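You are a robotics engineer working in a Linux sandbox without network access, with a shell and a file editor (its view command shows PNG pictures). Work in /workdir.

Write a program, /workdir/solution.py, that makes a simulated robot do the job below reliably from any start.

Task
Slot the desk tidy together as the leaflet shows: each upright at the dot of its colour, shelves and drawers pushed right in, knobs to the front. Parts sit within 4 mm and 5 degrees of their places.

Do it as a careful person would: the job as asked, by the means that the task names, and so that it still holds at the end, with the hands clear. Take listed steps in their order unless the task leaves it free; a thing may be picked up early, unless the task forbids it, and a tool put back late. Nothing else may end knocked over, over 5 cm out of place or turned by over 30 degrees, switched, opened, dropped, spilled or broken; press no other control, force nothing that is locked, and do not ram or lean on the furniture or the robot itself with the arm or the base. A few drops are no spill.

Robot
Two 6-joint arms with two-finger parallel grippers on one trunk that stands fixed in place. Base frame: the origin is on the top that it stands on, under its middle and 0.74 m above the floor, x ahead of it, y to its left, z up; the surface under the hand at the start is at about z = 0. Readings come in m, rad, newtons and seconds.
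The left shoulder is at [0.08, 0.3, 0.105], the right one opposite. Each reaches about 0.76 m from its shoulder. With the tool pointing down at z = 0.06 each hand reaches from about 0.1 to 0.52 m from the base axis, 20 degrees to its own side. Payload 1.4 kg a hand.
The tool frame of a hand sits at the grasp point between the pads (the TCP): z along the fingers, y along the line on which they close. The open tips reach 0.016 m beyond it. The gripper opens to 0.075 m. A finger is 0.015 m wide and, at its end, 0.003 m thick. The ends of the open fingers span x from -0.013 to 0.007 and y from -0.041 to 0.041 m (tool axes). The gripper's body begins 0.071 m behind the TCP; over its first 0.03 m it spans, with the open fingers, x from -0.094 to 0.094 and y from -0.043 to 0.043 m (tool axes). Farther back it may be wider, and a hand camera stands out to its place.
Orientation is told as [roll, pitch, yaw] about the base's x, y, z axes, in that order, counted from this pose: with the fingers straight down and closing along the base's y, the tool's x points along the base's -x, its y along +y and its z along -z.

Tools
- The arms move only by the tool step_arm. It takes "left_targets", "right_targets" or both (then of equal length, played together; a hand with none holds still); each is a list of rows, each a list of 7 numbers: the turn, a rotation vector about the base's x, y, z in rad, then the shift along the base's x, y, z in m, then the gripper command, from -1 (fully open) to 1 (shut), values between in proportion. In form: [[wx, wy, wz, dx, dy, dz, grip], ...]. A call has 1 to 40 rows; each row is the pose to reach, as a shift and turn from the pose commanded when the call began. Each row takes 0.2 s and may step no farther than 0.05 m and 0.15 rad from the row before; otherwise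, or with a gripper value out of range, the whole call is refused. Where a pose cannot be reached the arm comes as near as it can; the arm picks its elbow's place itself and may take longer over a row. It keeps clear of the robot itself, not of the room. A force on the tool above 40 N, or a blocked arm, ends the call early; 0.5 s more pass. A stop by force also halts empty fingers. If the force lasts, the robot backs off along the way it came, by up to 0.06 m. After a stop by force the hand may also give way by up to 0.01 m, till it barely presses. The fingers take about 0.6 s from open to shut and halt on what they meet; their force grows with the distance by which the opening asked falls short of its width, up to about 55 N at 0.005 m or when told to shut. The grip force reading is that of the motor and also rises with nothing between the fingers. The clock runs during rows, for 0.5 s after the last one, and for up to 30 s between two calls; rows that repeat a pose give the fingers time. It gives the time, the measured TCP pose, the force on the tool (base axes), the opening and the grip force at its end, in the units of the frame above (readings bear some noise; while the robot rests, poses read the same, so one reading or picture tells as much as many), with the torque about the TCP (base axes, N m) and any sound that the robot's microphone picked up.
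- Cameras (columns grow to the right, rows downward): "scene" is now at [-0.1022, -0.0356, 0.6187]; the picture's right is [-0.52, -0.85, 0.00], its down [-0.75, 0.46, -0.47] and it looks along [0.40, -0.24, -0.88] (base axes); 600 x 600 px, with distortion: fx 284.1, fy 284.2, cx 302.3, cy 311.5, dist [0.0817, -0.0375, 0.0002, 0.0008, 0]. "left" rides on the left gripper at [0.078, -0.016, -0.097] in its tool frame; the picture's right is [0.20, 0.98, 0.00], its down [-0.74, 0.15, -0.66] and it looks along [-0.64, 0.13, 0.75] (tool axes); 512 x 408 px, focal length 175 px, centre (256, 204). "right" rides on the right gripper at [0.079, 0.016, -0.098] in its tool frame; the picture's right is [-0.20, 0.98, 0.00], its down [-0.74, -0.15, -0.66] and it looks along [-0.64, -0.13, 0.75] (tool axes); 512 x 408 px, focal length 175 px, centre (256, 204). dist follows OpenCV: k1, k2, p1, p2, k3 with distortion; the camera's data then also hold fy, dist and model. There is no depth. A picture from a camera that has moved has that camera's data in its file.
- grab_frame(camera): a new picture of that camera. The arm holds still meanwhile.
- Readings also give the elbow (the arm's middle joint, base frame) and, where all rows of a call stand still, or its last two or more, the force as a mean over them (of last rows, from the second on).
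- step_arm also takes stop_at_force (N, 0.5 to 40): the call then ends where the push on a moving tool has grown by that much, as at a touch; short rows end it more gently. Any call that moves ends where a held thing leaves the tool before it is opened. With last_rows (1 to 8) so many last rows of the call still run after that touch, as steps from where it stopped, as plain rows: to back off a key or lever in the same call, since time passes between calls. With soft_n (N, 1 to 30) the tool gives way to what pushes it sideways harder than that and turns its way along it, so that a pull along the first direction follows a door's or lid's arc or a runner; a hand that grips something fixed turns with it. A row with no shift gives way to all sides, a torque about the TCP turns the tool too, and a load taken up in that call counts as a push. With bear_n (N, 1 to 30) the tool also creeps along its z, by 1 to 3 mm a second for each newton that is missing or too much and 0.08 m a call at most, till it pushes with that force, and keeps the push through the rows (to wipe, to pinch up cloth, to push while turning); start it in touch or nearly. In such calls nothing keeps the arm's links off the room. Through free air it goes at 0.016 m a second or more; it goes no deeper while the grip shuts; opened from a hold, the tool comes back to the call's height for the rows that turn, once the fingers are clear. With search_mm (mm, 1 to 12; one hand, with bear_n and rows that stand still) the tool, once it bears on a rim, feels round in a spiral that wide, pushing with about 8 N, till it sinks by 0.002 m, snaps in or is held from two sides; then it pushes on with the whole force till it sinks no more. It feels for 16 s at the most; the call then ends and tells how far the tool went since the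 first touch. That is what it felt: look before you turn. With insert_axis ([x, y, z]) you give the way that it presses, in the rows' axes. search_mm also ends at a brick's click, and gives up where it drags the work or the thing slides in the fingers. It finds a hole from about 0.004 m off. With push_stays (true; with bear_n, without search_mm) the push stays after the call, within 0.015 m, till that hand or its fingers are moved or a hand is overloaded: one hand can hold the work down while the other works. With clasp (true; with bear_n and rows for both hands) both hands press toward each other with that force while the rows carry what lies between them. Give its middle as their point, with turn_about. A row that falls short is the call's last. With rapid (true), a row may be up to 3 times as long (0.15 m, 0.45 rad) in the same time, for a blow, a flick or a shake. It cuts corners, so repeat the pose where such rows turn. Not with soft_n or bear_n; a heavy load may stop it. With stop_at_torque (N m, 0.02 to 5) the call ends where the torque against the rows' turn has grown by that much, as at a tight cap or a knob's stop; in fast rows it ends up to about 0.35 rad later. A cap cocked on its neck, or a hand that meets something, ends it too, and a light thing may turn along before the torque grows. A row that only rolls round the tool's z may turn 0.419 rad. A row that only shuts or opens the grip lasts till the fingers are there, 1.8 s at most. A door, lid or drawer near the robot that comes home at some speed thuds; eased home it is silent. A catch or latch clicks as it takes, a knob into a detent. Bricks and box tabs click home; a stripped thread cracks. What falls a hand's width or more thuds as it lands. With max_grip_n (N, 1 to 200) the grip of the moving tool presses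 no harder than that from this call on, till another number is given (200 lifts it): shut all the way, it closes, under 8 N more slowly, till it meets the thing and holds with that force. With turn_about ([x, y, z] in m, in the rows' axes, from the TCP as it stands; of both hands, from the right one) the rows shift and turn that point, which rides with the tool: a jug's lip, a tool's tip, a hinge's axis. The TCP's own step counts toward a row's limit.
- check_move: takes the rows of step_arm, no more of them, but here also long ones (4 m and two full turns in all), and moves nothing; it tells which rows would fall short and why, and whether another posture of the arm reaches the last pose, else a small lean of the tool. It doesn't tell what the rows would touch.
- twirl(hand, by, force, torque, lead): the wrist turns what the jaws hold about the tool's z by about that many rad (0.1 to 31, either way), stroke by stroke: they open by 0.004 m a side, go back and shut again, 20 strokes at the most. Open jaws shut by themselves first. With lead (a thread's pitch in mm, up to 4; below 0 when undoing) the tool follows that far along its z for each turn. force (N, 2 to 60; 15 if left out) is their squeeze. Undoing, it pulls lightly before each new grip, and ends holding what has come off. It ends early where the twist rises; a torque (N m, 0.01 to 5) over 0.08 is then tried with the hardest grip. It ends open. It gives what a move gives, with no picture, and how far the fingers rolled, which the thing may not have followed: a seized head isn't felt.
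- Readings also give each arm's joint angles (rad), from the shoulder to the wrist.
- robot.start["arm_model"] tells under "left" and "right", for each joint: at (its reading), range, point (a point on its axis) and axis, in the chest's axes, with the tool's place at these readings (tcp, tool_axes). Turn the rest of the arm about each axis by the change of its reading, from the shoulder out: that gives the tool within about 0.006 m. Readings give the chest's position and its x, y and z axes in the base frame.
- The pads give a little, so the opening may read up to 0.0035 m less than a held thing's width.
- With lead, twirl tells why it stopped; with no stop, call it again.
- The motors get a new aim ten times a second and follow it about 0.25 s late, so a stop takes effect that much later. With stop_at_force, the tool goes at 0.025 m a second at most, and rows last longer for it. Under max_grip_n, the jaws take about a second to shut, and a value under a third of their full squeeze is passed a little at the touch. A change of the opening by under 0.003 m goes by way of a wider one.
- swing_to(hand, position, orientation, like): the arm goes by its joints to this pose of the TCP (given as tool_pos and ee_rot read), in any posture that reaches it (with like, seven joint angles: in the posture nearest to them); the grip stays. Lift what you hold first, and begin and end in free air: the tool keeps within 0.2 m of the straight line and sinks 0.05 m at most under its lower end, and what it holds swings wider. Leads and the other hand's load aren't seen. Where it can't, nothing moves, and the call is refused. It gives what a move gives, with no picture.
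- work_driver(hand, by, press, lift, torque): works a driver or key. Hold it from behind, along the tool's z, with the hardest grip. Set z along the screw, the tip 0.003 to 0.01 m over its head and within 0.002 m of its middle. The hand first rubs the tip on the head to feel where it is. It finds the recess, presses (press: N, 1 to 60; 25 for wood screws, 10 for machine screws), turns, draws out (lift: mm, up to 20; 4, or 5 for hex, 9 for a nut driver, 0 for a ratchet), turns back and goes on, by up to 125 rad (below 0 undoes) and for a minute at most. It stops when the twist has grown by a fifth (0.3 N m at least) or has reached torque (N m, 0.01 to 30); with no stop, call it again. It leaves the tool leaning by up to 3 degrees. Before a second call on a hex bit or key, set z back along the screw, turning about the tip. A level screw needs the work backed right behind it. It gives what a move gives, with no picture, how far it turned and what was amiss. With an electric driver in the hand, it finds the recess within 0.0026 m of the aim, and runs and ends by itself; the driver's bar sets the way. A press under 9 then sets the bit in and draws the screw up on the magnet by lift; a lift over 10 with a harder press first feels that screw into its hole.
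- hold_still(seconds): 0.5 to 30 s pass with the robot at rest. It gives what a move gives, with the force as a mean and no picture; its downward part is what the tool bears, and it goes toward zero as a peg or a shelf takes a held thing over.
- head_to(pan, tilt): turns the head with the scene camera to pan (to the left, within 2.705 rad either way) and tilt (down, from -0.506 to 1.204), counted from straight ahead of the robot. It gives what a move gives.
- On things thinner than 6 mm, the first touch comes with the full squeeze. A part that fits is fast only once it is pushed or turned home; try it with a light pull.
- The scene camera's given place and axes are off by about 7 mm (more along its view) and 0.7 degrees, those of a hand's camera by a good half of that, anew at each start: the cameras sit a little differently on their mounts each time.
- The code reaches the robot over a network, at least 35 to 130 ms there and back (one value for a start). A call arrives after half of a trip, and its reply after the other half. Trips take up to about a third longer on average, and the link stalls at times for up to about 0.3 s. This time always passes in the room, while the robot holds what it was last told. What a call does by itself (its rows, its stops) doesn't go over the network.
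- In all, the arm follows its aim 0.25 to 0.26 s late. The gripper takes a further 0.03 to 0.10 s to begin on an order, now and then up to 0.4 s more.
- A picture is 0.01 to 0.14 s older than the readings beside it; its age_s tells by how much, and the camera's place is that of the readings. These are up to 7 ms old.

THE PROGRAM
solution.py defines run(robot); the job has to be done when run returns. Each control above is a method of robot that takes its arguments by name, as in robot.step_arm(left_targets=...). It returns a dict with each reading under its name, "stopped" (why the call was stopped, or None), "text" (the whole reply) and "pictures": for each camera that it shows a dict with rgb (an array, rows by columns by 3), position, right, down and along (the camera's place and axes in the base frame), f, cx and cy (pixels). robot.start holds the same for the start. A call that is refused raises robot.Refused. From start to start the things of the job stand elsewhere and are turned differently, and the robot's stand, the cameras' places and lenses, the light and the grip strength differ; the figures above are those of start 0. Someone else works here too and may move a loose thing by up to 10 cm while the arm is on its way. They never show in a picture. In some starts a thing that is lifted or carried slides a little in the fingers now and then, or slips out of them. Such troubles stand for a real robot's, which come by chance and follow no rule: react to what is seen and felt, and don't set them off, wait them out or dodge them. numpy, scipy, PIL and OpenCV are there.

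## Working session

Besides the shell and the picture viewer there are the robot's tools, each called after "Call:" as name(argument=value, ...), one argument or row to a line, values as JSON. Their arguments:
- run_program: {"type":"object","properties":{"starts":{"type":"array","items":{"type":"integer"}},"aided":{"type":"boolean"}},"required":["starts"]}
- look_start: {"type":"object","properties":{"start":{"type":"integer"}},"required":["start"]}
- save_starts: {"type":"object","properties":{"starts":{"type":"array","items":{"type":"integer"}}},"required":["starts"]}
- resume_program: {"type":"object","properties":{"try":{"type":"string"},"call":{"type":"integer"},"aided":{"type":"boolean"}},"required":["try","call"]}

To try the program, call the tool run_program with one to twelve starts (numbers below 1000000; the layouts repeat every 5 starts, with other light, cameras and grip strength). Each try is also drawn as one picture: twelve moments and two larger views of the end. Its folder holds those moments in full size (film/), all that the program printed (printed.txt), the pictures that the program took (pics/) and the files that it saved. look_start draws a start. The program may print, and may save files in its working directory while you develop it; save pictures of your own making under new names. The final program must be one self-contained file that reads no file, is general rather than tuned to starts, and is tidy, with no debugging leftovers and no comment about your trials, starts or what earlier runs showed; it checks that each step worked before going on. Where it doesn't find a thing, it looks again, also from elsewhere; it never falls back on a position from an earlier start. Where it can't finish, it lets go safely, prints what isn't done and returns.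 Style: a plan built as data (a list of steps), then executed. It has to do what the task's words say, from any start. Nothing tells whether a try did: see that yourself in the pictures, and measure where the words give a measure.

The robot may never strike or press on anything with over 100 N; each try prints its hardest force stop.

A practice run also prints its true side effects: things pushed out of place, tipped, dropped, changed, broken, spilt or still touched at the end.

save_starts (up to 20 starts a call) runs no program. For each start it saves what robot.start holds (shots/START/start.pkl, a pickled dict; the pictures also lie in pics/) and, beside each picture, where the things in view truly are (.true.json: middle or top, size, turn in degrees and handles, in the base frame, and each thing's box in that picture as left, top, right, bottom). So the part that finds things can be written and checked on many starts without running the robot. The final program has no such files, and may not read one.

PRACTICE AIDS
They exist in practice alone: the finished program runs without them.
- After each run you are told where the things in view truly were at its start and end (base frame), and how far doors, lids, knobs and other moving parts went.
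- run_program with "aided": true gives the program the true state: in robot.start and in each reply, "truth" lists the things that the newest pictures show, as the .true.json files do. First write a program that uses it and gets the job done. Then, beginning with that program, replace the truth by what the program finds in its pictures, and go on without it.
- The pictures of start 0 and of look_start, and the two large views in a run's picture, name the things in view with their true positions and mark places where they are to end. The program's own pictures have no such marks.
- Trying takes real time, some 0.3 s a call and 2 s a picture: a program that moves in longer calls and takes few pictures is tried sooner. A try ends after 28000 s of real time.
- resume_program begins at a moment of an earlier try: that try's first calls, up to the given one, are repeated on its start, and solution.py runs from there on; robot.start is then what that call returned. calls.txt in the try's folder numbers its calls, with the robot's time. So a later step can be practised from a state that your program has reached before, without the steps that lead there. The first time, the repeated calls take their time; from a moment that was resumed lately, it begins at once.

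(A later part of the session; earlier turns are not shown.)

```bash
cd /workdir; echo == 16; grep -vE "settle|candidate|learn" runs/019_start16/debug.txt | sed 's/\[ */[/g; s/ *\]/]/g; s/  */ /g' | cut -c1-170 | head -75
```

```text
== 16
 0.0 STEP 0 find the parts 
 0.0 fingers left 0.93 [-3.68 0.33 5.89 -0.15 0.07 0.3]
 3.8 fingers right 0.91 [4.69 5.78 4.67 -0.03 -0.03 -0.27]
 7.2 travel left 0.025 2 0.55 [-0.4 -1. 1.9 0.67 1.57 0.]
 13.0 travel right 0.025 2 0.56 [-0.4 -1. 1.9 0.67 1.57 0.]
 18.8 locate base 0.93 [303.23 101.43 2.82 0.58 -0.28 -74.12]
 18.8 PLACED base [303.23 101.43 2.82 0.58 -0.28 -74.12] 
 18.8 find head base 0.93 302 [-0.42 1.9 1.58 0.18 0.04 0.01]
 18.8 offsets [-0.03 -0.27 -0.56 -0.53 0.16 -0.12] place [297.25 98.59 -74.11] seen [0. 0. 0. 0. 0. 0.]
 18.8 locate long holder 0.82 [387.08 397.44 1.23 0.06 -0.49 -89.73]
 18.8 PLACED long holder [387.08 397.44 1.23 0.06 -0.49 -89.73] 
 18.8 find head long holder 0.82 374 [2.19 3.89 0.62 0.1 -0.05 0.14]
 18.8 offsets [-0.01 -0.36 -0.6 -0.6 0.1 -0.09] place [386.1 398.95 -89.62] seen [0. 0. 0. 0. 0. 0.]
 18.8 locate short holder 0.54 [315.78 -133.22 0.45 0.04 0.4 -65.33]
 18.8 PLACED short holder [315.78 -133.22 0.45 0.04 0.4 -65.33] 
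 18.8 find head short holder 0.54 568 [-2.93 -1.3 0.01 0.02 0.08 -0.]
 18.8 offsets [-0.03 -0.3 -0.41 -0.58 0.12 -0.1] place [317.52 -134.59 -65.32] seen [0. 0. 0. 0. 0. 0.]
 18.8 locate shelf rest 0.85 [195.18 377.68 -1.03 0.15 -0.03 -69.43]
 18.8 PLACED shelf rest [195.18 377.68 -1.03 0.15 -0.03 -69.43] 
 18.8 find head shelf rest 0.85 214 [-0.33 0.84 -0.24 -0.01 -0.01 -0.03]
 18.8 offsets [-0.03 -0.33 -0.57 -0.58 0.12 -0.1] place [194.6 377.19 -69.45] seen [0. 0. 0. 0. 0. 0.]
 18.8 locate pink drawer 0.89 [208.9 -277.83 -0.99 -0.33 -0.64 -92.19]
 18.8 PLACED pink drawer [208.9 -277.83 -0.99 -0.33 -0.64 -92.19] 
 18.8 find head pink drawer 0.88 128 [5.79 1.42 0.39 0.02 -0.05 -0.08]
 18.8 offsets [-0.01 -0.36 -0.62 -0.6 0.09 -0.08] place [207.86 -276.2 -92.31] seen [0. 0. 0. 0. 0. 0.]
 18.8 locate mint drawer 0.86 [278.11 -392.53 0.33 -0.22 -0.71 -53.7]
 18.8 PLACED mint drawer [278.11 -392.53 0.33 -0.22 -0.71 -53.7] 
 18.8 find head mint drawer 0.85 148 [6.89 1.2 0.86 0.01 -0.08 0.01]
 18.8 offsets [0.01 -0.4 -0.65 -0.62 0.06 -0.07] place [276.84 -391.2 -53.67] seen [0. 0. 0. 0. 0. 0.]
 18.8 locate purple drawer 0.78 [418.45 -307.14 0.43 -0.25 -0.38 -102.7]
 18.8 PLACED purple drawer [418.45 -307.14 0.43 -0.25 -0.38 -102.7] 
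 18.8 find head purple drawer 0.78 118 [3.96 1.33 0.33 0.02 -0.03 -0.06]
 18.8 offsets [0.02 -0.41 -0.66 -0.63 0.05 -0.07] place [418.23 -306.51 -102.84] seen [0. 0. 0. 0. 0. 0.]
 18.8 travel right 0.025 2 0.55 [0.57 -0.24 1.72 1.14 1.57 -0.]
 28.9 bearing right [0.87 0.79 -0.2 6.19 -0.49 -4.95]
 28.9 find right short holder 0.5 1309 [-5.32 -2.87 -0.65 -0.95 0.27 -0.06]
 28.9 locate short holder 0.5 [312.69 -130.61 -0.79 -0.4 0.59 -65.39]
 28.9 offsets [0.9 0.49 -0.3 5.78 -0.27 -5.34] place [315.95 -130.09 -65.13] seen [-0.8 -0.58 0.12 -0.1 0.04 0.07]
 28.9 colours (1, 3, 0, 2) [0.96 0.33 0.92 0.87] 3.077601
 28.9 travel right 0.025 2 0.54 [-0.4 -1. 1.9 0.67 1.57 0.]
 36.1 travel left 0.025 2 0.62 [0.7 -0.04 1.87 1.05 1.57 -0.]
 42.3 bearing left [0.56 0.07 -0.38 -0.91 -1.71 -2.86]
 42.3 find left base 0.89 608 [-5.37 -1.49 1.46 -0.91 0.91 0.12]
 42.3 offsets [0.47 -0.42 -0.47 -1.64 -1.51 -3.08] place [294.13 104.35 -73.91] seen [0.1 0.1 0.39 0.03 -0.04 0.01]
 42.3 STEP 1 set the base down within reach 
 42.3 base pose [310. 110. 0. 0. 0. -75.] 0.172 0.033 [0.1 0.22 0.23 0.23 0.25 0.09 0.17 0.13 0.14 0.13 0.16 0.12 0.2]
 42.3 hold stand the back board in the base back board left 0 14 0.1
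 42.3 hold stand the red upright at its dot red upright right 4 14 0.22
 42.3 hold stand the yellow upright at its dot yellow upright right 3 14 0.22
 42.3 hold stand the green upright at its dot green upright right 2 14 0.23
 42.3 hold stand the blue upright at its dot blue upright right 0 14 0.25
 42.3 hold slot the panda rail over the uprights panda rail left 6 14 0.09
 42.3 hold slide the lemon panel down the middle lemon panel left 4 56 0.17
 42.3 push left 0.34 [0.34 0. -0.94] [-0.94 0. -0.34]
 42.3 hold push in the left shelf shelf 1 left 1 42 0.03
 42.3 push left 0.31 [0. 0.77 -0.64] [-0. -0.64 -0.77]
 42.3 rehearsal fails push in the lower right shelf [310. 110. 0. 0. 0. -75.]
 42.3 base pose [325. 125. 0. 0. 0. -67.5] 0.17 0.029 [0.1 0.22 0.23 0.23 0.23 0.09 0.17 0.14 0.16 0.11 0.16 0.25 0.25]
 42.3 hold stand the back board in the base back board left 0 14 0.1
 42.3 hold stand the red upright at its dot red upright right 4 14 0.22
 42.3 hold stand the yellow upright at its dot yellow upright right 3 14 0.22
 42.3 hold stand the green upright at its dot green upright right 2 14 0.23
 42.3 hold stand the blue upright at its dot blue upright right 2 14 0.23
 42.3 hold slot the panda rail over the uprights panda rail left 6 14 0.09
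 42.3 hold slide the lemon panel down the middle lemon panel left 4 56 0.17
 42.3 push left 0.34 [0.34 0. -0.94] [-0.94 0. -0.34]
 42.3 hold push in the left shelf shelf 1 left 1 42 0.03
 42.3 push right 0.31 [0. 0.77 -0.64] [-0. -0.64 -0.77]
 42.3 rehearsal fails push in the lower right shelf [325. 125. 0. 0. 0. -67.5]
 42.3 base pose [295. 140. 0. 0. 0. -67.5] 0.159 0.022 [0.1 0.22 0.23 0.23 0.23 0.09 0.17 0.11 0.16 0.11 0.16 0.13 0.2]
 42.3 hold stand the back board in the base back board left 0 14 0.1
 42.3 hold stand the red upright at its dot red upright right 4 14 0.22
 42.3 hold stand the yellow upright at its dot yellow upright right 3 14 0.22
 42.3 hold stand the green upright at its dot green upright right 2 14 0.23
 42.3 hold stand the blue upright at its dot blue upright right 2 14 0.23
```

```bash
cd /workdir; echo == 50; grep -vE "candidate|learn|offsets|find head" runs/019_start50/debug.txt | sed -n '/STEP 3 /,$p' | sed 's/\[ */[/g; s/ *\]/]/g; s/  */ /g' | cut -c1-190 | head -48; echo == 23;  grep -vE "candidate|learn|find head|settle" runs/019_start23/debug.txt | sed -n '/STEP 6 /,/STEP 7/p' | grep -v "offsets.*seen \[ *-\?0\. " | sed 's/\[ */[/g; s/ *\]/]/g; s/  */ /g' | cut -c1-190 | head -70
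```

```text
== 50
 312.3 STEP 3 stand the red upright at its dot 
 312.3 locate pink drawer 0.0 [0. 0. 0. 0. 0. 0.]
 312.3 locate mint drawer 0.0 [0. 0. 0. 0. 0. 0.]
 312.3 locate purple drawer 0.0 [0. 0. 0. 0. 0. 0.]
 312.3 zones [array([-1.05, -0.13]), array([0.35, 1.03])]
 312.3 hold stand the red upright at its dot red upright right 5 14 0.21
 315.4 travel right 0.025 2 0.46 [-1.06 -0.33 2.07 0.64 0.7 -0.65]
 320.3 find right short holder 0.4 870 [1.47 -1.04 -1.19 -0.2 0.02 0.13]
 320.3 locate short holder 0.12 [299.41 -527.61 1.18 0.86 0.7 -63.46]
 320.3 travel right 0.025 2 0.36 [-0.7 -0.09 1.59 1.1 1.59 0.05]
 325.9 find right short holder 0.62 1058 [1.13 0.1 -0.99 -0.35 -0.12 0.29]
 325.9 hold stand the red upright at its dot red upright right 5 14 0.21
 325.9 travel right 0.025 2 0.36 [-1.06 -0.32 2.07 0.65 0.71 -0.66]
 330.4 find right short holder 0.39 895 [0.92 -1.58 -0.46 -0.14 0.03 0.05]
 330.4 locate short holder 0.1 [343.67 -551.58 -1.42 -0.25 0.16 -177.]
 330.4 travel right 0.025 2 0.36 [-0.7 -0.09 1.59 1.1 1.59 0.05]
 336.0 find right short holder 0.63 1066 [0.88 -0.54 -1.03 -0.29 -0.09 0.13]
 336.0 hold stand the red upright at its dot red upright right 5 14 0.21
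 336.0 travel right 0.025 2 0.36 [-1.06 -0.32 2.07 0.64 0.71 -0.66]
 340.4 find right short holder 0.39 879 [0.83 -2.13 -0.28 -0.19 0.05 0.01]
 340.4 locate short holder 0.09 [333.89 -542.3 1.36 -0.58 0.1 -176.16]
 340.4 travel right 0.025 2 0.36 [-0.7 -0.08 1.59 1.1 1.59 0.05]
 346.1 find right short holder 0.63 1061 [0.47 -0.45 -0.79 -0.22 -0.06 0.06]
 346.1 hold stand the red upright at its dot red upright right 5 14 0.21
 346.1 travel right 0.025 2 0.36 [-1.06 -0.32 2.07 0.64 0.71 -0.66]
 350.6 find right short holder 0.39 887 [0.65 -2.14 -0.28 -0.16 0.05 -0.01]
 350.6 locate short holder 0.18 [363.55 -550.57 1.86 0.17 -0.07 175.83]
 350.6 travel right 0.025 2 0.36 [-0.7 -0.08 1.59 1.1 1.59 0.05]
 356.3 find right short holder 0.63 1065 [0.84 -0.32 -0.67 -0.17 -0.07 0.03]
 356.3 hold stand the red upright at its dot red upright right 5 14 0.21
 356.3 travel right 0.025 2 0.36 [-1.06 -0.32 2.07 0.64 0.71 -0.66]
 360.7 find right short holder 0.39 871 [0.68 -2.3 -0.19 -0.15 0.09 -0.]
 360.7 locate short holder 0.12 [320.05 -530.44 -0.56 0.58 0.74 -66.05]
 360.7 travel right 0.025 2 0.36 [-0.7 -0.08 1.59 1.1 1.59 0.05]
 366.5 find right short holder 0.63 1064 [0.5 -0.21 -0.69 -0.14 -0.03 0.06]
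 366.5 hold stand the red upright at its dot red upright right 5 14 0.21
 366.5 travel right 0.025 2 0.35 [-1.06 -0.32 2.07 0.64 0.71 -0.66]
 371.0 find right short holder 0.39 874 [0.04 -2.24 -0.09 -0.14 0.14 0.02]
 371.0 locate short holder 0.1 [356.47 -555.31 -3.57 0.46 0.21 -178.1]
 371.0 travel right 0.025 2 0.36 [-0.7 -0.08 1.59 1.1 1.59 0.05]
 376.9 find right short holder 0.63 1067 [0.46 -0.22 -0.62 -0.11 -0.05 0.01]
 376.9 hold stand the red upright at its dot red upright right 5 14 0.21
 376.9 travel right 0.025 2 0.36 [-1.06 -0.32 2.07 0.64 0.71 -0.65]
 381.3 find right short holder 0.38 872 [-0.07 -2.48 0.11 -0.17 0.15 0.02]
 381.3 locate short holder 0.17 [369.71 -550.52 2.84 0.21 0.01 176.17]
 381.3 travel right 0.025 2 0.36 [-0.7 -0.08 1.59 1.1 1.59 0.05]
 387.1 find right short holder 0.63 1066 [0.16 -0.49 -0.43 -0.08 -0.01 -0.01]
 387.1 hold stand the red upright at its dot red upright right 5 14 0.21
== 23
 447.3 STEP 6 stand the blue upright at its dot 
 447.3 zones [array([-1.05, -0.55]), array([-0.17, 0.35]), array([0.73, 1.03])]
 447.3 hold stand the blue upright at its dot blue upright right 2 14 0.23
 449.2 travel right 0.025 2 0.64 [0.84 -0.32 1.79 1.27 1.8 0.51]
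 455.7 find right short holder 0.7 488 [1.06 -1.71 -2.41 -0.3 -0.26 0.33]
 455.7 offsets [-0.21 0.47 -0.6 1.89 -0.69 -0.68] place [236.2 -122.09 -73.3] seen [0.64 -1.42 -1.83 -0.26 -0.2 0.16]
 457.6 find right short holder 0.67 537 [-0.64 -1.63 -1.86 -0.22 -0.12 0.24]
 457.6 offsets [-0.22 0.53 -0.66 1.9 -0.69 -0.65] place [235.93 -121.75 -73.28] seen [-0.34 -1.42 -1.58 -0.22 -0.11 0.18]
 457.6 refit blue upright 0.6 337 [-0.27 0.22 0.05 0.21 0.1 0.18]
 457.6 refit blue upright 0.61 339 [-0.31 0.55 0.61 0.96 0.07 0.14]
 463.5 gripped blue upright [-0.28 0.03 1.17 0.05 0.05 -0.14] 0.0084
 466.3 held blue upright 0.54 261 [1.48 0.1 0.94 -0.11 0.47 -0.3]
 466.3 held blue upright 0.55 264 [2.02 0.03 0.47 -0.1 0.7 -0.25]
 466.3 held blue upright 0.56 259 [0.57 0.28 1.97 -0.19 0.14 -0.33]
 466.3 travel right 0.025 3 0.3 [0.98 0.13 1.63 0.81 1.79 0.57]
 471.6 find right base 0.56 1298 [-1.14 -0.94 -1.09 -0.07 -0.12 0.08]
 471.6 locate base 0.34 [301.92 137.4 -0.66 -1.19 0.58 -69.34]
 471.6 offsets [-0.23 0.51 -0.64 1.89 -0.71 -0.65] place [309.24 142.02 -68.28] seen [-0.91 -1. -1.09 -0.09 -0.11 0.1]
 471.6 held blue upright 0.56 263 [1.94 0.12 0.46 -0.05 0.75 -0.12]
 471.6 held blue upright 0.55 259 [0.66 0.31 1.86 -0.11 0.26 -0.18]
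 471.6 held blue upright 0.53 267 [2.8 0.06 -2.65 0.02 4.32 -0.17]
 471.6 == tuck blue upright 0 [1 1 1]
 475.6 find right base 0.53 1212 [1.19 0.68 -1.43 -0.08 -0.11 -0.2]
 475.6 locate base 0.07 [368.49 110.92 0.72 -0.26 0.12 -135.18]
 475.6 offsets [-0.21 0.51 -0.64 1.89 -0.72 -0.66] place [309.25 142. -68.29] seen [1.07 0.5 -1.36 -0.08 -0.1 -0.16]
 475.6 held blue upright 0.54 261 [2.16 0.12 0.39 -0. 0.74 -0.09]
 475.6 held blue upright 0.53 261 [1.54 0.17 1.53 -0.03 -0.17 -0.11]
 475.6 held blue upright 0.52 261 [1.52 0.17 1.54 -0.03 -0.17 -0.11]
 480.1 find right base 0.52 1176 [1.82 0.81 -1.37 -0.12 -0.18 -0.34]
 480.1 locate base 0.14 [311.26 148.25 -2.24 -0.47 -0.09 -85.55]
 480.1 offsets [-0.19 0.51 -0.65 1.87 -0.74 -0.67] place [309.25 141.99 -68.31] seen [1.63 0.59 -1.25 -0.1 -0.16 -0.27]
 480.1 held blue upright 0.54 262 [2.1 0.09 0.3 0.07 0.95 -0.09]
 480.1 held blue upright 0.53 258 [1.91 0.12 1.33 0.01 -0.23 -0.04]
 480.1 held blue upright 0.53 258 [2.09 0.12 1.17 0. -0.22 0.]
 485.8 > hover [-3.39 0.12 -6.77 6.89 7.25 -0.14] F [-2.4 -2.1 1.4] seen 
 489.3 > touch [-1.76 -4.08 0.41 6.82 6.81 0.14] F [-1. -0.3 -0.6] seen 
 493.0 > slide [0.17 -2.93 4.8 6.41 6.93 0.37] F [-3.6 -2.1 -1.] seen 
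 495.0 > untilt [-1.38 -2.21 7.94 6.33 2.22 0.5] F [1.8 3.5 0.5] seen 
 496.4 > lift [-2.07 -2.18 5.71 6.67 2.02 0.68] F [0.7 1.5 2.9] seen 
 498.9 > sweep [-2.89 1.26 6.66 6.56 1.99 0.39] F [-3.5 -4.5 0.2] seen 
 501.3 > work in [-1.55 1.31 10.32 2.49 -0.33 0.24] F [2.5 2.8 0.2] seen 
 503.8 > work in [-1.51 1.73 12.99 0.36 -0.28 0.21] F [-0.1 -2.8 -0.4] seen 
 506.2 > work in [-0.8 0.95 13.4 0.07 0.04 0.07] F [-2.2 -2.5 -2.4] seen 
 506.2 find right base 0.52 1073 [0.98 -0.64 -0.65 -0.06 0.01 -0.04]
 506.2 locate base 0.52 [309.13 140.86 -0.63 0.1 -0.06 -68.4]
 506.2 offsets [-0.19 0.51 -0.65 1.88 -0.74 -0.67] place [309.25 141.97 -68.31] seen [0.98 -0.61 -0.66 -0.06 0.01 -0.04]
 506.2 held blue upright 0.51 232 [1.49 0.18 0.54 0.29 1.16 -0.]
 506.2 held blue upright 0.52 219 [2.05 0.2 1.32 -0.01 -0.39 0.24]
 506.2 held blue upright 0.52 217 [1.78 0.3 1.67 -0.04 -0.59 0.32]
 506.2 > check [-0.68 1.64 13.3 -0.24 0.1 0.01] F [-2.2 -2.5 -2.4] seen 
 514.2 travel right 0.025 2 0.28 [1.14 0.07 1.46 0.96 2.09 0.61]
 517.9 find right base 0.53 1214 [0.38 -1.07 -0.48 0.07 0.02 -0.16]
 517.9 locate base 0.52 [308.47 141.27 -0.49 0.18 -0.06 -68.54]
 517.9 offsets [-0.22 0.53 -0.56 1.81 -0.75 -0.7] place [309.14 141.91 -68.36] seen [0.56 -0.79 -0.68 0.03 -0.03 -0.12]
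 517.9 seen blue upright believed -0.6 [(0.63, 0.3), (0.46, -3.4), (0.3, -9.5), (0.0, -14.0)]
 517.9 travel right 0.025 2 0.82 [-0.4 -1. 1.9 0.67 1.57 0.]
 528.4 STEP 7 slot the panda rail over the uprights 
```

```bash
cd /workdir; cat src/e_kin.py
```

```text
# ---------------------------------------------------------------- the arm's geometry

JOINT_RANGE = np.array([[-2.583, -1.536, 0.035, -1.536, 0.035, -2.06], [3.019, 2.06, 3.054, 1.536, 3.107, 2.06]])
JOINT_LEVER = np.array([0.4, 0.45, 0.4, 0.28, 0.22, 0.12])
TOOL_DOWN = np.diag([-1.0, 1.0, -1.0])
UPPER_ARM, FOREARM, WRIST_DROP = 0.264, np.array([0.245, 0.0, 0.06]), 0.074
TOOL_FROM_WRIST = np.array([0.044, 0.0, 0.1662])
HAND_WEIGHT_AT = np.array([-0.056, 0.0, -0.107, 1.0])
FRICTION = np.array([3.5, 8.1, 8.4, 11.1, 9.7, 9.5]) * 1e-3
FRICTION_PER_LEVER = np.array([0, 23.5, 23.5, 42, 42, 42]) * 1e-3
STIFFNESS = np.array([80, 80, 80, 10, 10, 10.0])
HOME = np.array([0.02, 0.43, 1.33, 1.39, 1.57, 0.02])
COLUMN = Hull(np.r_[grid((-90, 55), (-55, 55), (-105, 35)), grid([85], (-25, 25), (-105, -5))] * MM)


def about(axis, angles):
    """Rotation matrices about one of the three axes."""
    first, second = (axis + 1) % 3, (axis + 2) % 3
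    matrix = np.zeros(np.shape(angles) + (3, 3))
    matrix[..., axis, axis] = 1
    matrix[..., first, first] = matrix[..., second, second] = np.cos(angles)
    matrix[..., second, first] = np.sin(angles)
    matrix[..., first, second] = -np.sin(angles)
    return matrix


class Linkage:
    """Six joint readings to a tool pose and back, for one or many at a time.

    The joints truly stand off their readings by offsets. The tool's place is read about right in the HOME
    posture all the same, so the foot shifts to make up for them there.
    """

    def __init__(self, hand):
        self.side = 1 if hand == "left" else -1
        self.foot, self.offsets = np.array([0.06, 0.3 * self.side, 0.105]), np.zeros(6)

    @property
    def column(self):
        return COLUMN, shift(*self.foot)

    def correct(self, amounts):
        """Adds to the offsets (six amounts, degrees) and to the tool's misplacement at HOME (three, mm)."""
        before = self.pose(HOME)
        self.offsets = self.offsets + amounts[:6] * DEG
        self.foot = self.foot + (before - self.pose(HOME))[:3, 3] + amounts[6:] * MM

    def corrections(self, joints):
        """How the hand moves for each amount of a correction (columns)."""
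        twists, at_home = self.twists(joints), self.twists(HOME)
        twists[:3] -= at_home[:3] + cross(at_home[3:].T, self.pose(HOME)[:3, 3]).T
        return np.c_[twists * DEG, np.eye(6, 3) * MM]

    def unfold(self, joints):
        """The tool's pose, and the places of the shoulder, the elbow and the two wrist joints."""
        q = np.moveaxis(joints + self.offsets, -1, 0)
        swung = about(2, -self.side * q[0])
        wrist = swung @ about(1, q[1] + q[2] + q[3] - np.pi)
        places = [self.foot + 0.02 * swung[..., 0]]
        places.append(places[-1] + UPPER_ARM * (swung @ about(1, q[1]))[..., 2])
        places.append(places[-1] + swung @ about(1, q[1] + q[2] - np.pi / 2) @ FOREARM)
        places.append(places[-1] - WRIST_DROP * wrist[..., 2])
        pose = np.zeros(q.shape[1:] + (4, 4))
        pose[..., :3, :3] = wrist @ about(0, self.side * (q[4] - np.pi / 2)) @ about(2, self.side * q[5]) @ TOOL_DOWN
        pose[..., :3, 3] = places[-1] + pose[..., :3, :3] @ TOOL_FROM_WRIST
        pose[..., 3, 3] = 1
        return pose, np.stack(places, axis=-2)

    def pose(self, joints):
        return self.unfold(joints)[0]

    def twists(self, joints):
        """How the hand moves for a small turn of each joint (columns)."""
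        change = (self.pose(joints + 1e-6 * np.eye(6)) @ inverse(self.pose(joints)) - np.eye(4)) / 1e-6
        return change[:, [0, 1, 2, 2, 0, 1], [3, 3, 3, 1, 2, 0]].T

    def levers(self, joints, point):
        """How a point of the tool moves for a small turn of each joint (columns)."""
        twists = self.twists(joints)
        return twists[:3] + cross(twists[3:].T, apply(self.pose(joints), point)).T

    def friction(self, joints):
        """By how much each joint's command has to lead it: the more, the more of the arm's weight it bears."""
        poses, places = self.unfold(joints + 1e-6 * np.eye(7, 6))
        heights = poses[:, 2] @ HAND_WEIGHT_AT + 1.1 * places[:, 1, 2]
        return FRICTION + FRICTION_PER_LEVER * np.abs(heights[:6] - heights[6]) / 1e-6

    def joints(self, pose):
        """The joint readings at a pose; not-a-number where the arm is too short."""
        wrist = pose[..., :3, 3] - pose[..., :3, :3] @ TOOL_FROM_WRIST - self.foot
        swing = np.arctan2(wrist[..., 1], wrist[..., 0])
        local = about(2, -swing) @ pose[..., :3, :3] @ TOOL_DOWN
        pitch = np.arctan2(local[..., 0, 2], local[..., 2, 2])
        out = norm(wrist[..., :2]) - 0.02 + WRIST_DROP * np.sin(pitch)
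        up = wrist[..., 2] + WRIST_DROP * np.cos(pitch)
        span, lower = np.hypot(out, up), norm(FOREARM)
        with np.errstate(invalid="ignore"):
            shoulder = np.arctan2(out, up) - np.arccos((UPPER_ARM ** 2 + span ** 2 - lower ** 2) / (2 * UPPER_ARM * span))
            elbow = np.arccos((span ** 2 - UPPER_ARM ** 2 - lower ** 2) / (2 * UPPER_ARM * lower))
        elbow = elbow + np.arctan2(FOREARM[2], FOREARM[0])
        return np.stack([-self.side * swing, shoulder, elbow, pitch + np.pi - shoulder - elbow,
                         np.pi / 2 - self.side * np.arcsin(np.clip(local[..., 1, 2], -1, 1)),
                         self.side * np.arctan2(local[..., 1, 0], local[..., 1, 1])], axis=-1) - self.offsets

    def eased(self, pose, room=0.06):
        """The pose, leaned outward about its tool point as little as gives the joints some room."""
        outward = (pose[:3, 3] - self.foot) * (1, 1, 0)
        axis = cross(outward, Z) / norm(outward)
        poses = np.array([frame(turn(axis * lean * DEG) @ pose[:3, :3], pose[:3, 3]) for lean in range(21)])
        return poses[np.argmax(np.minimum(leeway(self.joints(poses)), room))]


def leeway(joints):
    """How far the nearest joint is from the end of its travel or the arm from full stretch, in rad."""
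    room = np.minimum(joints - JOINT_RANGE[0], JOINT_RANGE[1] - joints)
    room[..., 2] = np.minimum(room[..., 2], joints[..., 2] - 0.5)
    return np.nan_to_num(room.min(-1), nan=-1.0)
```

```bash
cd /workdir; grep -vE "candidate|learn|find head|settle|locate|offsets" runs/019_start23/debug.txt | sed -n '/STEP 7 /,$p' | sed 's/\[ */[/g; s/ *\]/]/g; s/  */ /g' | cut -c1-150 | head -120
```

```text
 528.4 STEP 7 slot the panda rail over the uprights 
 528.4 zones [array([-1.05, -0.67]), array([-0.73, -0.55]), array([-0.17, 0.35]), array([0.73, 1.03])]
 528.4 hold slot the panda rail over the uprights panda rail left 6 14 0.1
 530.4 travel left 0.025 2 0.74 [-0.36 0.38 1.38 1.46 1.06 -1.98]
 537.7 find left long holder 0.82 369 [0.96 -1.12 -0.85 -0.28 0.39 -0.16]
 539.5 find left long holder 0.82 350 [0.57 -1.6 -0.69 -0.29 0.2 0.01]
 539.5 refit panda rail 0.87 118 [-0.08 0.16 0.09 0.19 -0.07 0.]
 548.0 gripped panda rail [0.66 0.59 0.63 0.2 -0.1 0.14] 0.0052
 550.8 held panda rail 0.79 151 [-0.44 -0.05 -0.66 -0.29 -0.18 -0.08]
 550.8 held panda rail 0.79 151 [-0.43 -0.04 -0.72 -0.28 -0.15 -0.08]
 550.8 travel left 0.025 3 0.37 [0.33 0.07 1.41 1.39 1.1 -0.75]
 556.3 find left base 0.75 464 [0.3 0.19 2.58 0.3 -0.02 0.19]
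 556.3 held panda rail 0.67 148 [-0.04 0.07 -0.77 -0.15 -0.49 -0.05]
 556.3 held panda rail 0.69 148 [0.99 0.21 -1.34 -0.27 -0.76 -0.14]
 556.3 == tuck panda rail 0 [1 1 1]
 557.7 find left base 0.7 526 [0.44 0.85 2.28 0.48 -0.11 -0.02]
 557.7 held panda rail 0.72 150 [1.3 0.23 -1.31 -0.34 -0.85 -0.13]
 557.7 held panda rail 0.73 149 [1.34 0.21 -1.33 -0.3 -0.87 -0.15]
 559.1 find left base 0.68 531 [0.12 0.53 2.16 0.39 -0.09 -0.03]
 559.1 held panda rail 0.7 150 [1.47 0.28 -1.49 -0.39 -0.96 -0.14]
 559.1 held panda rail 0.7 148 [1.34 0.23 -1.4 -0.32 -0.94 -0.16]
 563.9 > hover [-2.72 -0.66 -19.68 -0.01 8.09 0.1] F [1.9 2.2 -2.1] seen 
 567.1 > touch [-3.35 0.9 -7.91 -1. 6.91 -0.15] F [1.8 1.7 -5.2] seen 
 569.8 > lower [-3.26 0.21 -4.78 -0.87 6.62 -0.09] F [2.4 2.5 -8.9] seen 
 571.2 > lower [-3.31 1.63 -5.37 -1.59 6.27 -0.12] F [1.2 2.2 -10.6] seen 
 573.6 > slide [3.23 10.5 -3.99 -2.88 6.78 -0.36] F [-2.9 0.6 -2.5] seen 
 575.7 > untilt [1.23 4.59 -5.99 -1.51 1.59 -0.4] F [1.4 1.5 -2.7] seen 
 578.1 > sink [2.44 4.5 -6.06 -1. 1.7 -0.17] F [-1. -1.2 0.1] seen 
 580.6 > sink [2.23 4.55 -6.17 -1.11 1.45 -0.2] F [-2.9 -1.1 1.] seen 
 584.0 == tuck panda rail 1 [-1 -1 1]
 585.9 find left base 0.49 543 [1.5 1.59 1.77 0.06 -0.54 0.32]
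 585.9 held panda rail 0.54 152 [1.85 0.14 0.21 -0.5 0.07 -0.74]
 585.9 held panda rail 0.7 154 [-1.3 -0.07 0.11 -0.02 4.71 0.06]
 592.5 find left base 0.5 526 [1.85 1.32 1.39 0.25 -0.47 0.1]
 592.5 held panda rail 0.66 152 [-1.34 -0.09 0.21 0.03 4.75 0.13]
 592.5 held panda rail 0.65 153 [-0.83 -0.03 0.02 -0.03 4.56 0.09]
 598.8 > hover [-3.04 -0.09 -21.93 0.22 8.12 -0.02] F [-2.6 -0.7 -1.3] seen 
 602.0 > touch [-8.05 -5.36 -4.41 2.04 9.97 0.09] F [-0.9 -0. -4.] seen 
 604.7 > lower [-8.93 -6.75 -2.37 2.52 10.13 0.14] F [-0.3 -0.9 -6.5] seen 
 606.1 > lower [-8.88 -6.95 -1.32 2.79 10.42 0.17] F [-0.5 0.8 -6.2] seen 
 608.6 > slide [-6.79 -7.1 -0.43 3. 10.5 0.49] F [-3.4 1. -4.6] seen 
 612.3 == tuck panda rail 2 [1 -1 1]
 614.9 find left base 0.44 446 [-0.24 1. 1.08 -0.01 0.13 -0.05]
 614.9 held panda rail 0.68 154 [-1.18 -0.05 0.2 -0.01 4.46 0.09]
 614.9 held panda rail 0.7 153 [0.27 0.06 0.02 -0.35 3.19 -0.28]
 619.1 find left base 0.42 462 [0.78 0.03 1.66 0.1 -0.1 -0.16]
 619.1 held panda rail 0.69 156 [0.4 0.05 -0.03 -0.38 3.17 -0.28]
 619.1 held panda rail 0.69 155 [0.66 0.1 -0.24 -0.38 3.26 -0.26]
 623.2 > hover [-3.14 -0.82 -19.99 0.21 8.1 -0.02] F [1.2 -1. -2.3] seen 
 626.4 > touch [-2.87 -2.72 -8.58 1.78 6.43 0.09] F [1.4 1.3 -7.4] seen 
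 629.1 > lower [-0.27 -9.59 -3.25 3.51 6.08 0.71] F [1.7 0.3 -8.4] seen 
 630.5 > lower [0.21 -10.48 -1.85 4.1 5.53 0.77] F [2.6 1.3 -10.] seen 
 633.0 > slide [4.26 -9.45 5.29 2.35 6.83 0.87] F [-4.1 2.7 -3.] seen 
 635.0 > untilt [4.24 -8.52 5.61 2.18 1.19 1.09] F [2. -1.5 -4.7] seen 
 637.4 > sink [4.62 -8.08 5.64 1.96 1.37 0.82] F [-1.2 -0.2 -2.1] seen 
 639.9 > sink [4.48 -8.12 5.74 2.02 1.46 0.77] F [-0.2 0.3 -1.1] seen 
 642.3 > work in [1.34 -10.26 4.24 1.37 0.18 0.13] F [1.9 -0.7 -5.5] seen 
 644.8 > work in [0.5 -15.24 5.14 1.3 -0.06 0.26] F [1.1 0.3 -8.4] seen 
 647.2 > work in [0.69 -18.13 5.13 1.36 -0.39 0.15] F [0.7 -1.2 -5.1] seen 
 649.6 > work in [0.61 -21.01 4.55 1.07 -0.3 0.22] F [0.4 -0.8 -5.9] seen 
 652.1 > work in [0.19 -22.4 3.77 0.55 -0.25 0.14] F [-0.2 1.4 -7.3] seen 
 652.1 find left base 0.42 495 [5.82 1.48 1.79 0.79 -2.06 0.06]
 652.1 held panda rail 0.67 132 [0.41 0.09 -0.08 -0.38 3.3 -0.3]
 652.1 held panda rail 0.72 132 [-1.16 -0. 0.24 -0.01 4.47 0.1]
 652.1 > check [0.72 -21.16 -1.55 -2.78 -0.04 -0.07] F [-0.1 1.1 -7.3] seen 
 658.0 == tuck panda rail 3 [-1 1 1]
 659.6 find left base 0.45 516 [-0.53 0.21 -2.38 -0.44 1.34 0.35]
 659.6 held panda rail 0.65 154 [-1.29 -0.06 0.23 -0.02 4.46 0.09]
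 659.6 held panda rail 0.65 151 [-0.9 -0.04 0.29 -0.08 4.05 0.]
 666.2 find left base 0.44 522 [-2.93 -1.62 -2.11 -0.33 1.32 0.2]
 666.2 held panda rail 0.63 153 [-1.07 -0.07 0.34 0.03 4.38 0.1]
 666.2 held panda rail 0.62 150 [-0.66 -0.05 0.35 -0.05 3.98 0.01]
 672.4 > hover [-2.15 0.67 -19.63 -0.05 7.99 0.23] F [1.8 -1.5 3.4] seen 
 675.6 > touch [-6.95 8.61 -21.03 -2.92 10.22 0.07] F [-1.5 -0.1 -7.1] seen 
 678.3 > lower [-10.18 14.18 -24.55 -6.01 12.44 0.04] F [2.4 -0.9 -13.3] seen 
 679.7 > lower [-13.53 21.94 -26.02 -9.36 14.86 0.38] F [4.7 -4.9 -19.] seen 
 682.2 > slide [-11.17 26.81 -26.36 -10.04 15.71 0.91] F [1.6 -4.3 -17.8] seen 
 686.2 == tuck panda rail 4 [1 1 1]
 690.4 find left base 0.43 489 [-2.09 1.47 1.15 0.53 -0.38 0.19]
 690.4 held panda rail 0.41 157 [-0.85 -0.15 1.29 0.2 4.92 -1.06]
 690.4 held panda rail 0.46 153 [3.44 -0.24 4.67 -0.4 3.22 -1.22]
 690.4 held panda rail 0.75 150 [-1.38 -0.08 1.91 -0.19 12.87 -0.12]
 697.6 find left base 0.49 356 [-2.33 -0.9 -1.72 -0.63 0.97 -0.27]
 697.6 held panda rail 0.73 153 [-1.21 -0.06 1.93 -0.2 12.84 -0.08]
 697.6 held panda rail 0.46 149 [3.02 -0.28 5.63 -0.4 1.94 -1.16]
 702.8 > hover [-2.91 0.76 -19.39 -0.07 8.1 0.22] F [-2.1 -1.8 2.8] seen 
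 706.1 > touch [-0.77 4.31 -10.2 -1.36 6.88 -0.38] F [2.2 0.2 -3.7] seen 
 708.7 > lower [-1. 4.72 -8.51 -2.15 5.81 -0.51] F [1. -0. -7.9] seen 
 710.2 > lower [-0.88 5.34 -7.92 -2.77 5.17 -0.62] F [0.3 -1.6 -11.3] seen 
 712.6 > slide [2.79 7.37 -6.84 -2.75 6.03 -0.53] F [-5. -3.5 -8.2] seen 
 714.6 > untilt [2.84 3.18 -4.63 -0.46 1.83 -0.38] F [0.8 2.2 -2.1] seen 
 717.1 > sink [1.51 4.09 -4.32 -0.61 1.39 -0.73] F [-0.4 -0.4 -3.6] seen 
 719.5 > sink [2.19 3.85 -4.12 -0.5 1.36 -0.58] F [-1.3 0.7 -4.1] seen 
 723.0 == tuck panda rail 5 [-1 -1 1]
 724.8 find left base 0.47 488 [-1.8 -0.04 -0.09 -0.09 0.63 -0.22]
 724.8 held panda rail 0.68 153 [-1.77 -0.08 1.87 -0.02 13.04 0.07]
 724.8 held panda rail 0.36 155 [-0.76 0.07 0.21 0.22 3.35 -0.73]
 728.9 find left base 0.42 486 [-1.03 0.28 -0.11 0.08 0.34 0.03]
 728.9 held panda rail 0.67 152 [-1.87 -0.12 2.01 0.01 13.05 0.07]
 728.9 held panda rail 0.44 160 [-1.31 -0.13 1.45 0.18 6.83 -0.76]
 733.1 > hover [-2.57 -1.68 -19.85 0.22 8.12 -0.19] F [-0.7 -0.4 -1.7] seen 
 736.4 > touch [-8.45 -7.32 -9.86 2.55 10.37 0.09] F [0.5 -0.7 -6.9] seen 
 739.0 > lower [-11.34 -12.1 -6.13 4.31 11.58 -0.17] F [-0.4 0.2 -9.] seen 
 740.5 > lower [-12.39 -13.75 -4.44 5.09 12.39 -0.39] F [1.9 2.2 -11.1] seen 
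 742.9 > slide [-10.71 -15.69 -3.54 5.51 12.1 0.09] F [0.6 1.3 -10.5] seen 
 746.6 == tuck panda rail 6 [1 -1 1]
 749.5 find left base 0.55 353 [-1.08 2.77 2.17 0.73 -0.88 0.39]
 749.5 held panda rail 0.44 155 [-1.57 -0.12 2.4 0.08 13.35 -0.73]
 749.5 held panda rail 0.36 164 [-0.43 -0.02 1.63 0.09 8.85 -1.24]
 749.5 held panda rail 0.55 153 [-1.61 -0.06 2.75 -0.27 16.22 -0.36]
 753.2 find left base 0.49 339 [-0.64 -0.14 -0.58 -0.43 0.76 -0.45]
 753.2 held panda rail 0.7 150 [-1.85 0.01 2.63 -0.4 16.86 -0.29]
 753.2 held panda rail 0.36 148 [1.51 -0.18 5.43 -0.36 8.11 -0.31]
 759.2 > hover [-2.13 0.15 -20.05 -0.12 8.03 -0.2] F [-0.5 -0.7 -0.4] seen 
 762.5 > touch [-1.83 -5.33 -9.6 2.54 6.42 0.63] F [1.7 0.3 -6.3] seen 
 765.1 > lower [-1.14 -9.33 -5.91 4.17 5.42 1.27] F [0.1 0.3 -10.1] seen 
 766.6 > lower [-0.34 -12.51 -4. 5.07 5.32 1.49] F [1.2 1.2 -12.5] seen 
 769.0 > slide [5.11 -18.46 -0.08 6.66 5.74 2.8] F [-3.2 3.2 -9.4] seen 
 771.0 > untilt [7.01 -12.55 -6.79 4.64 0.91 1.82] F [1.6 -0.1 -6.6] seen 
 773.5 > sink [7.75 -6.04 -6.66 2.24 0.89 1.06] F [-1.7 -0.3 -0.5] seen 
```

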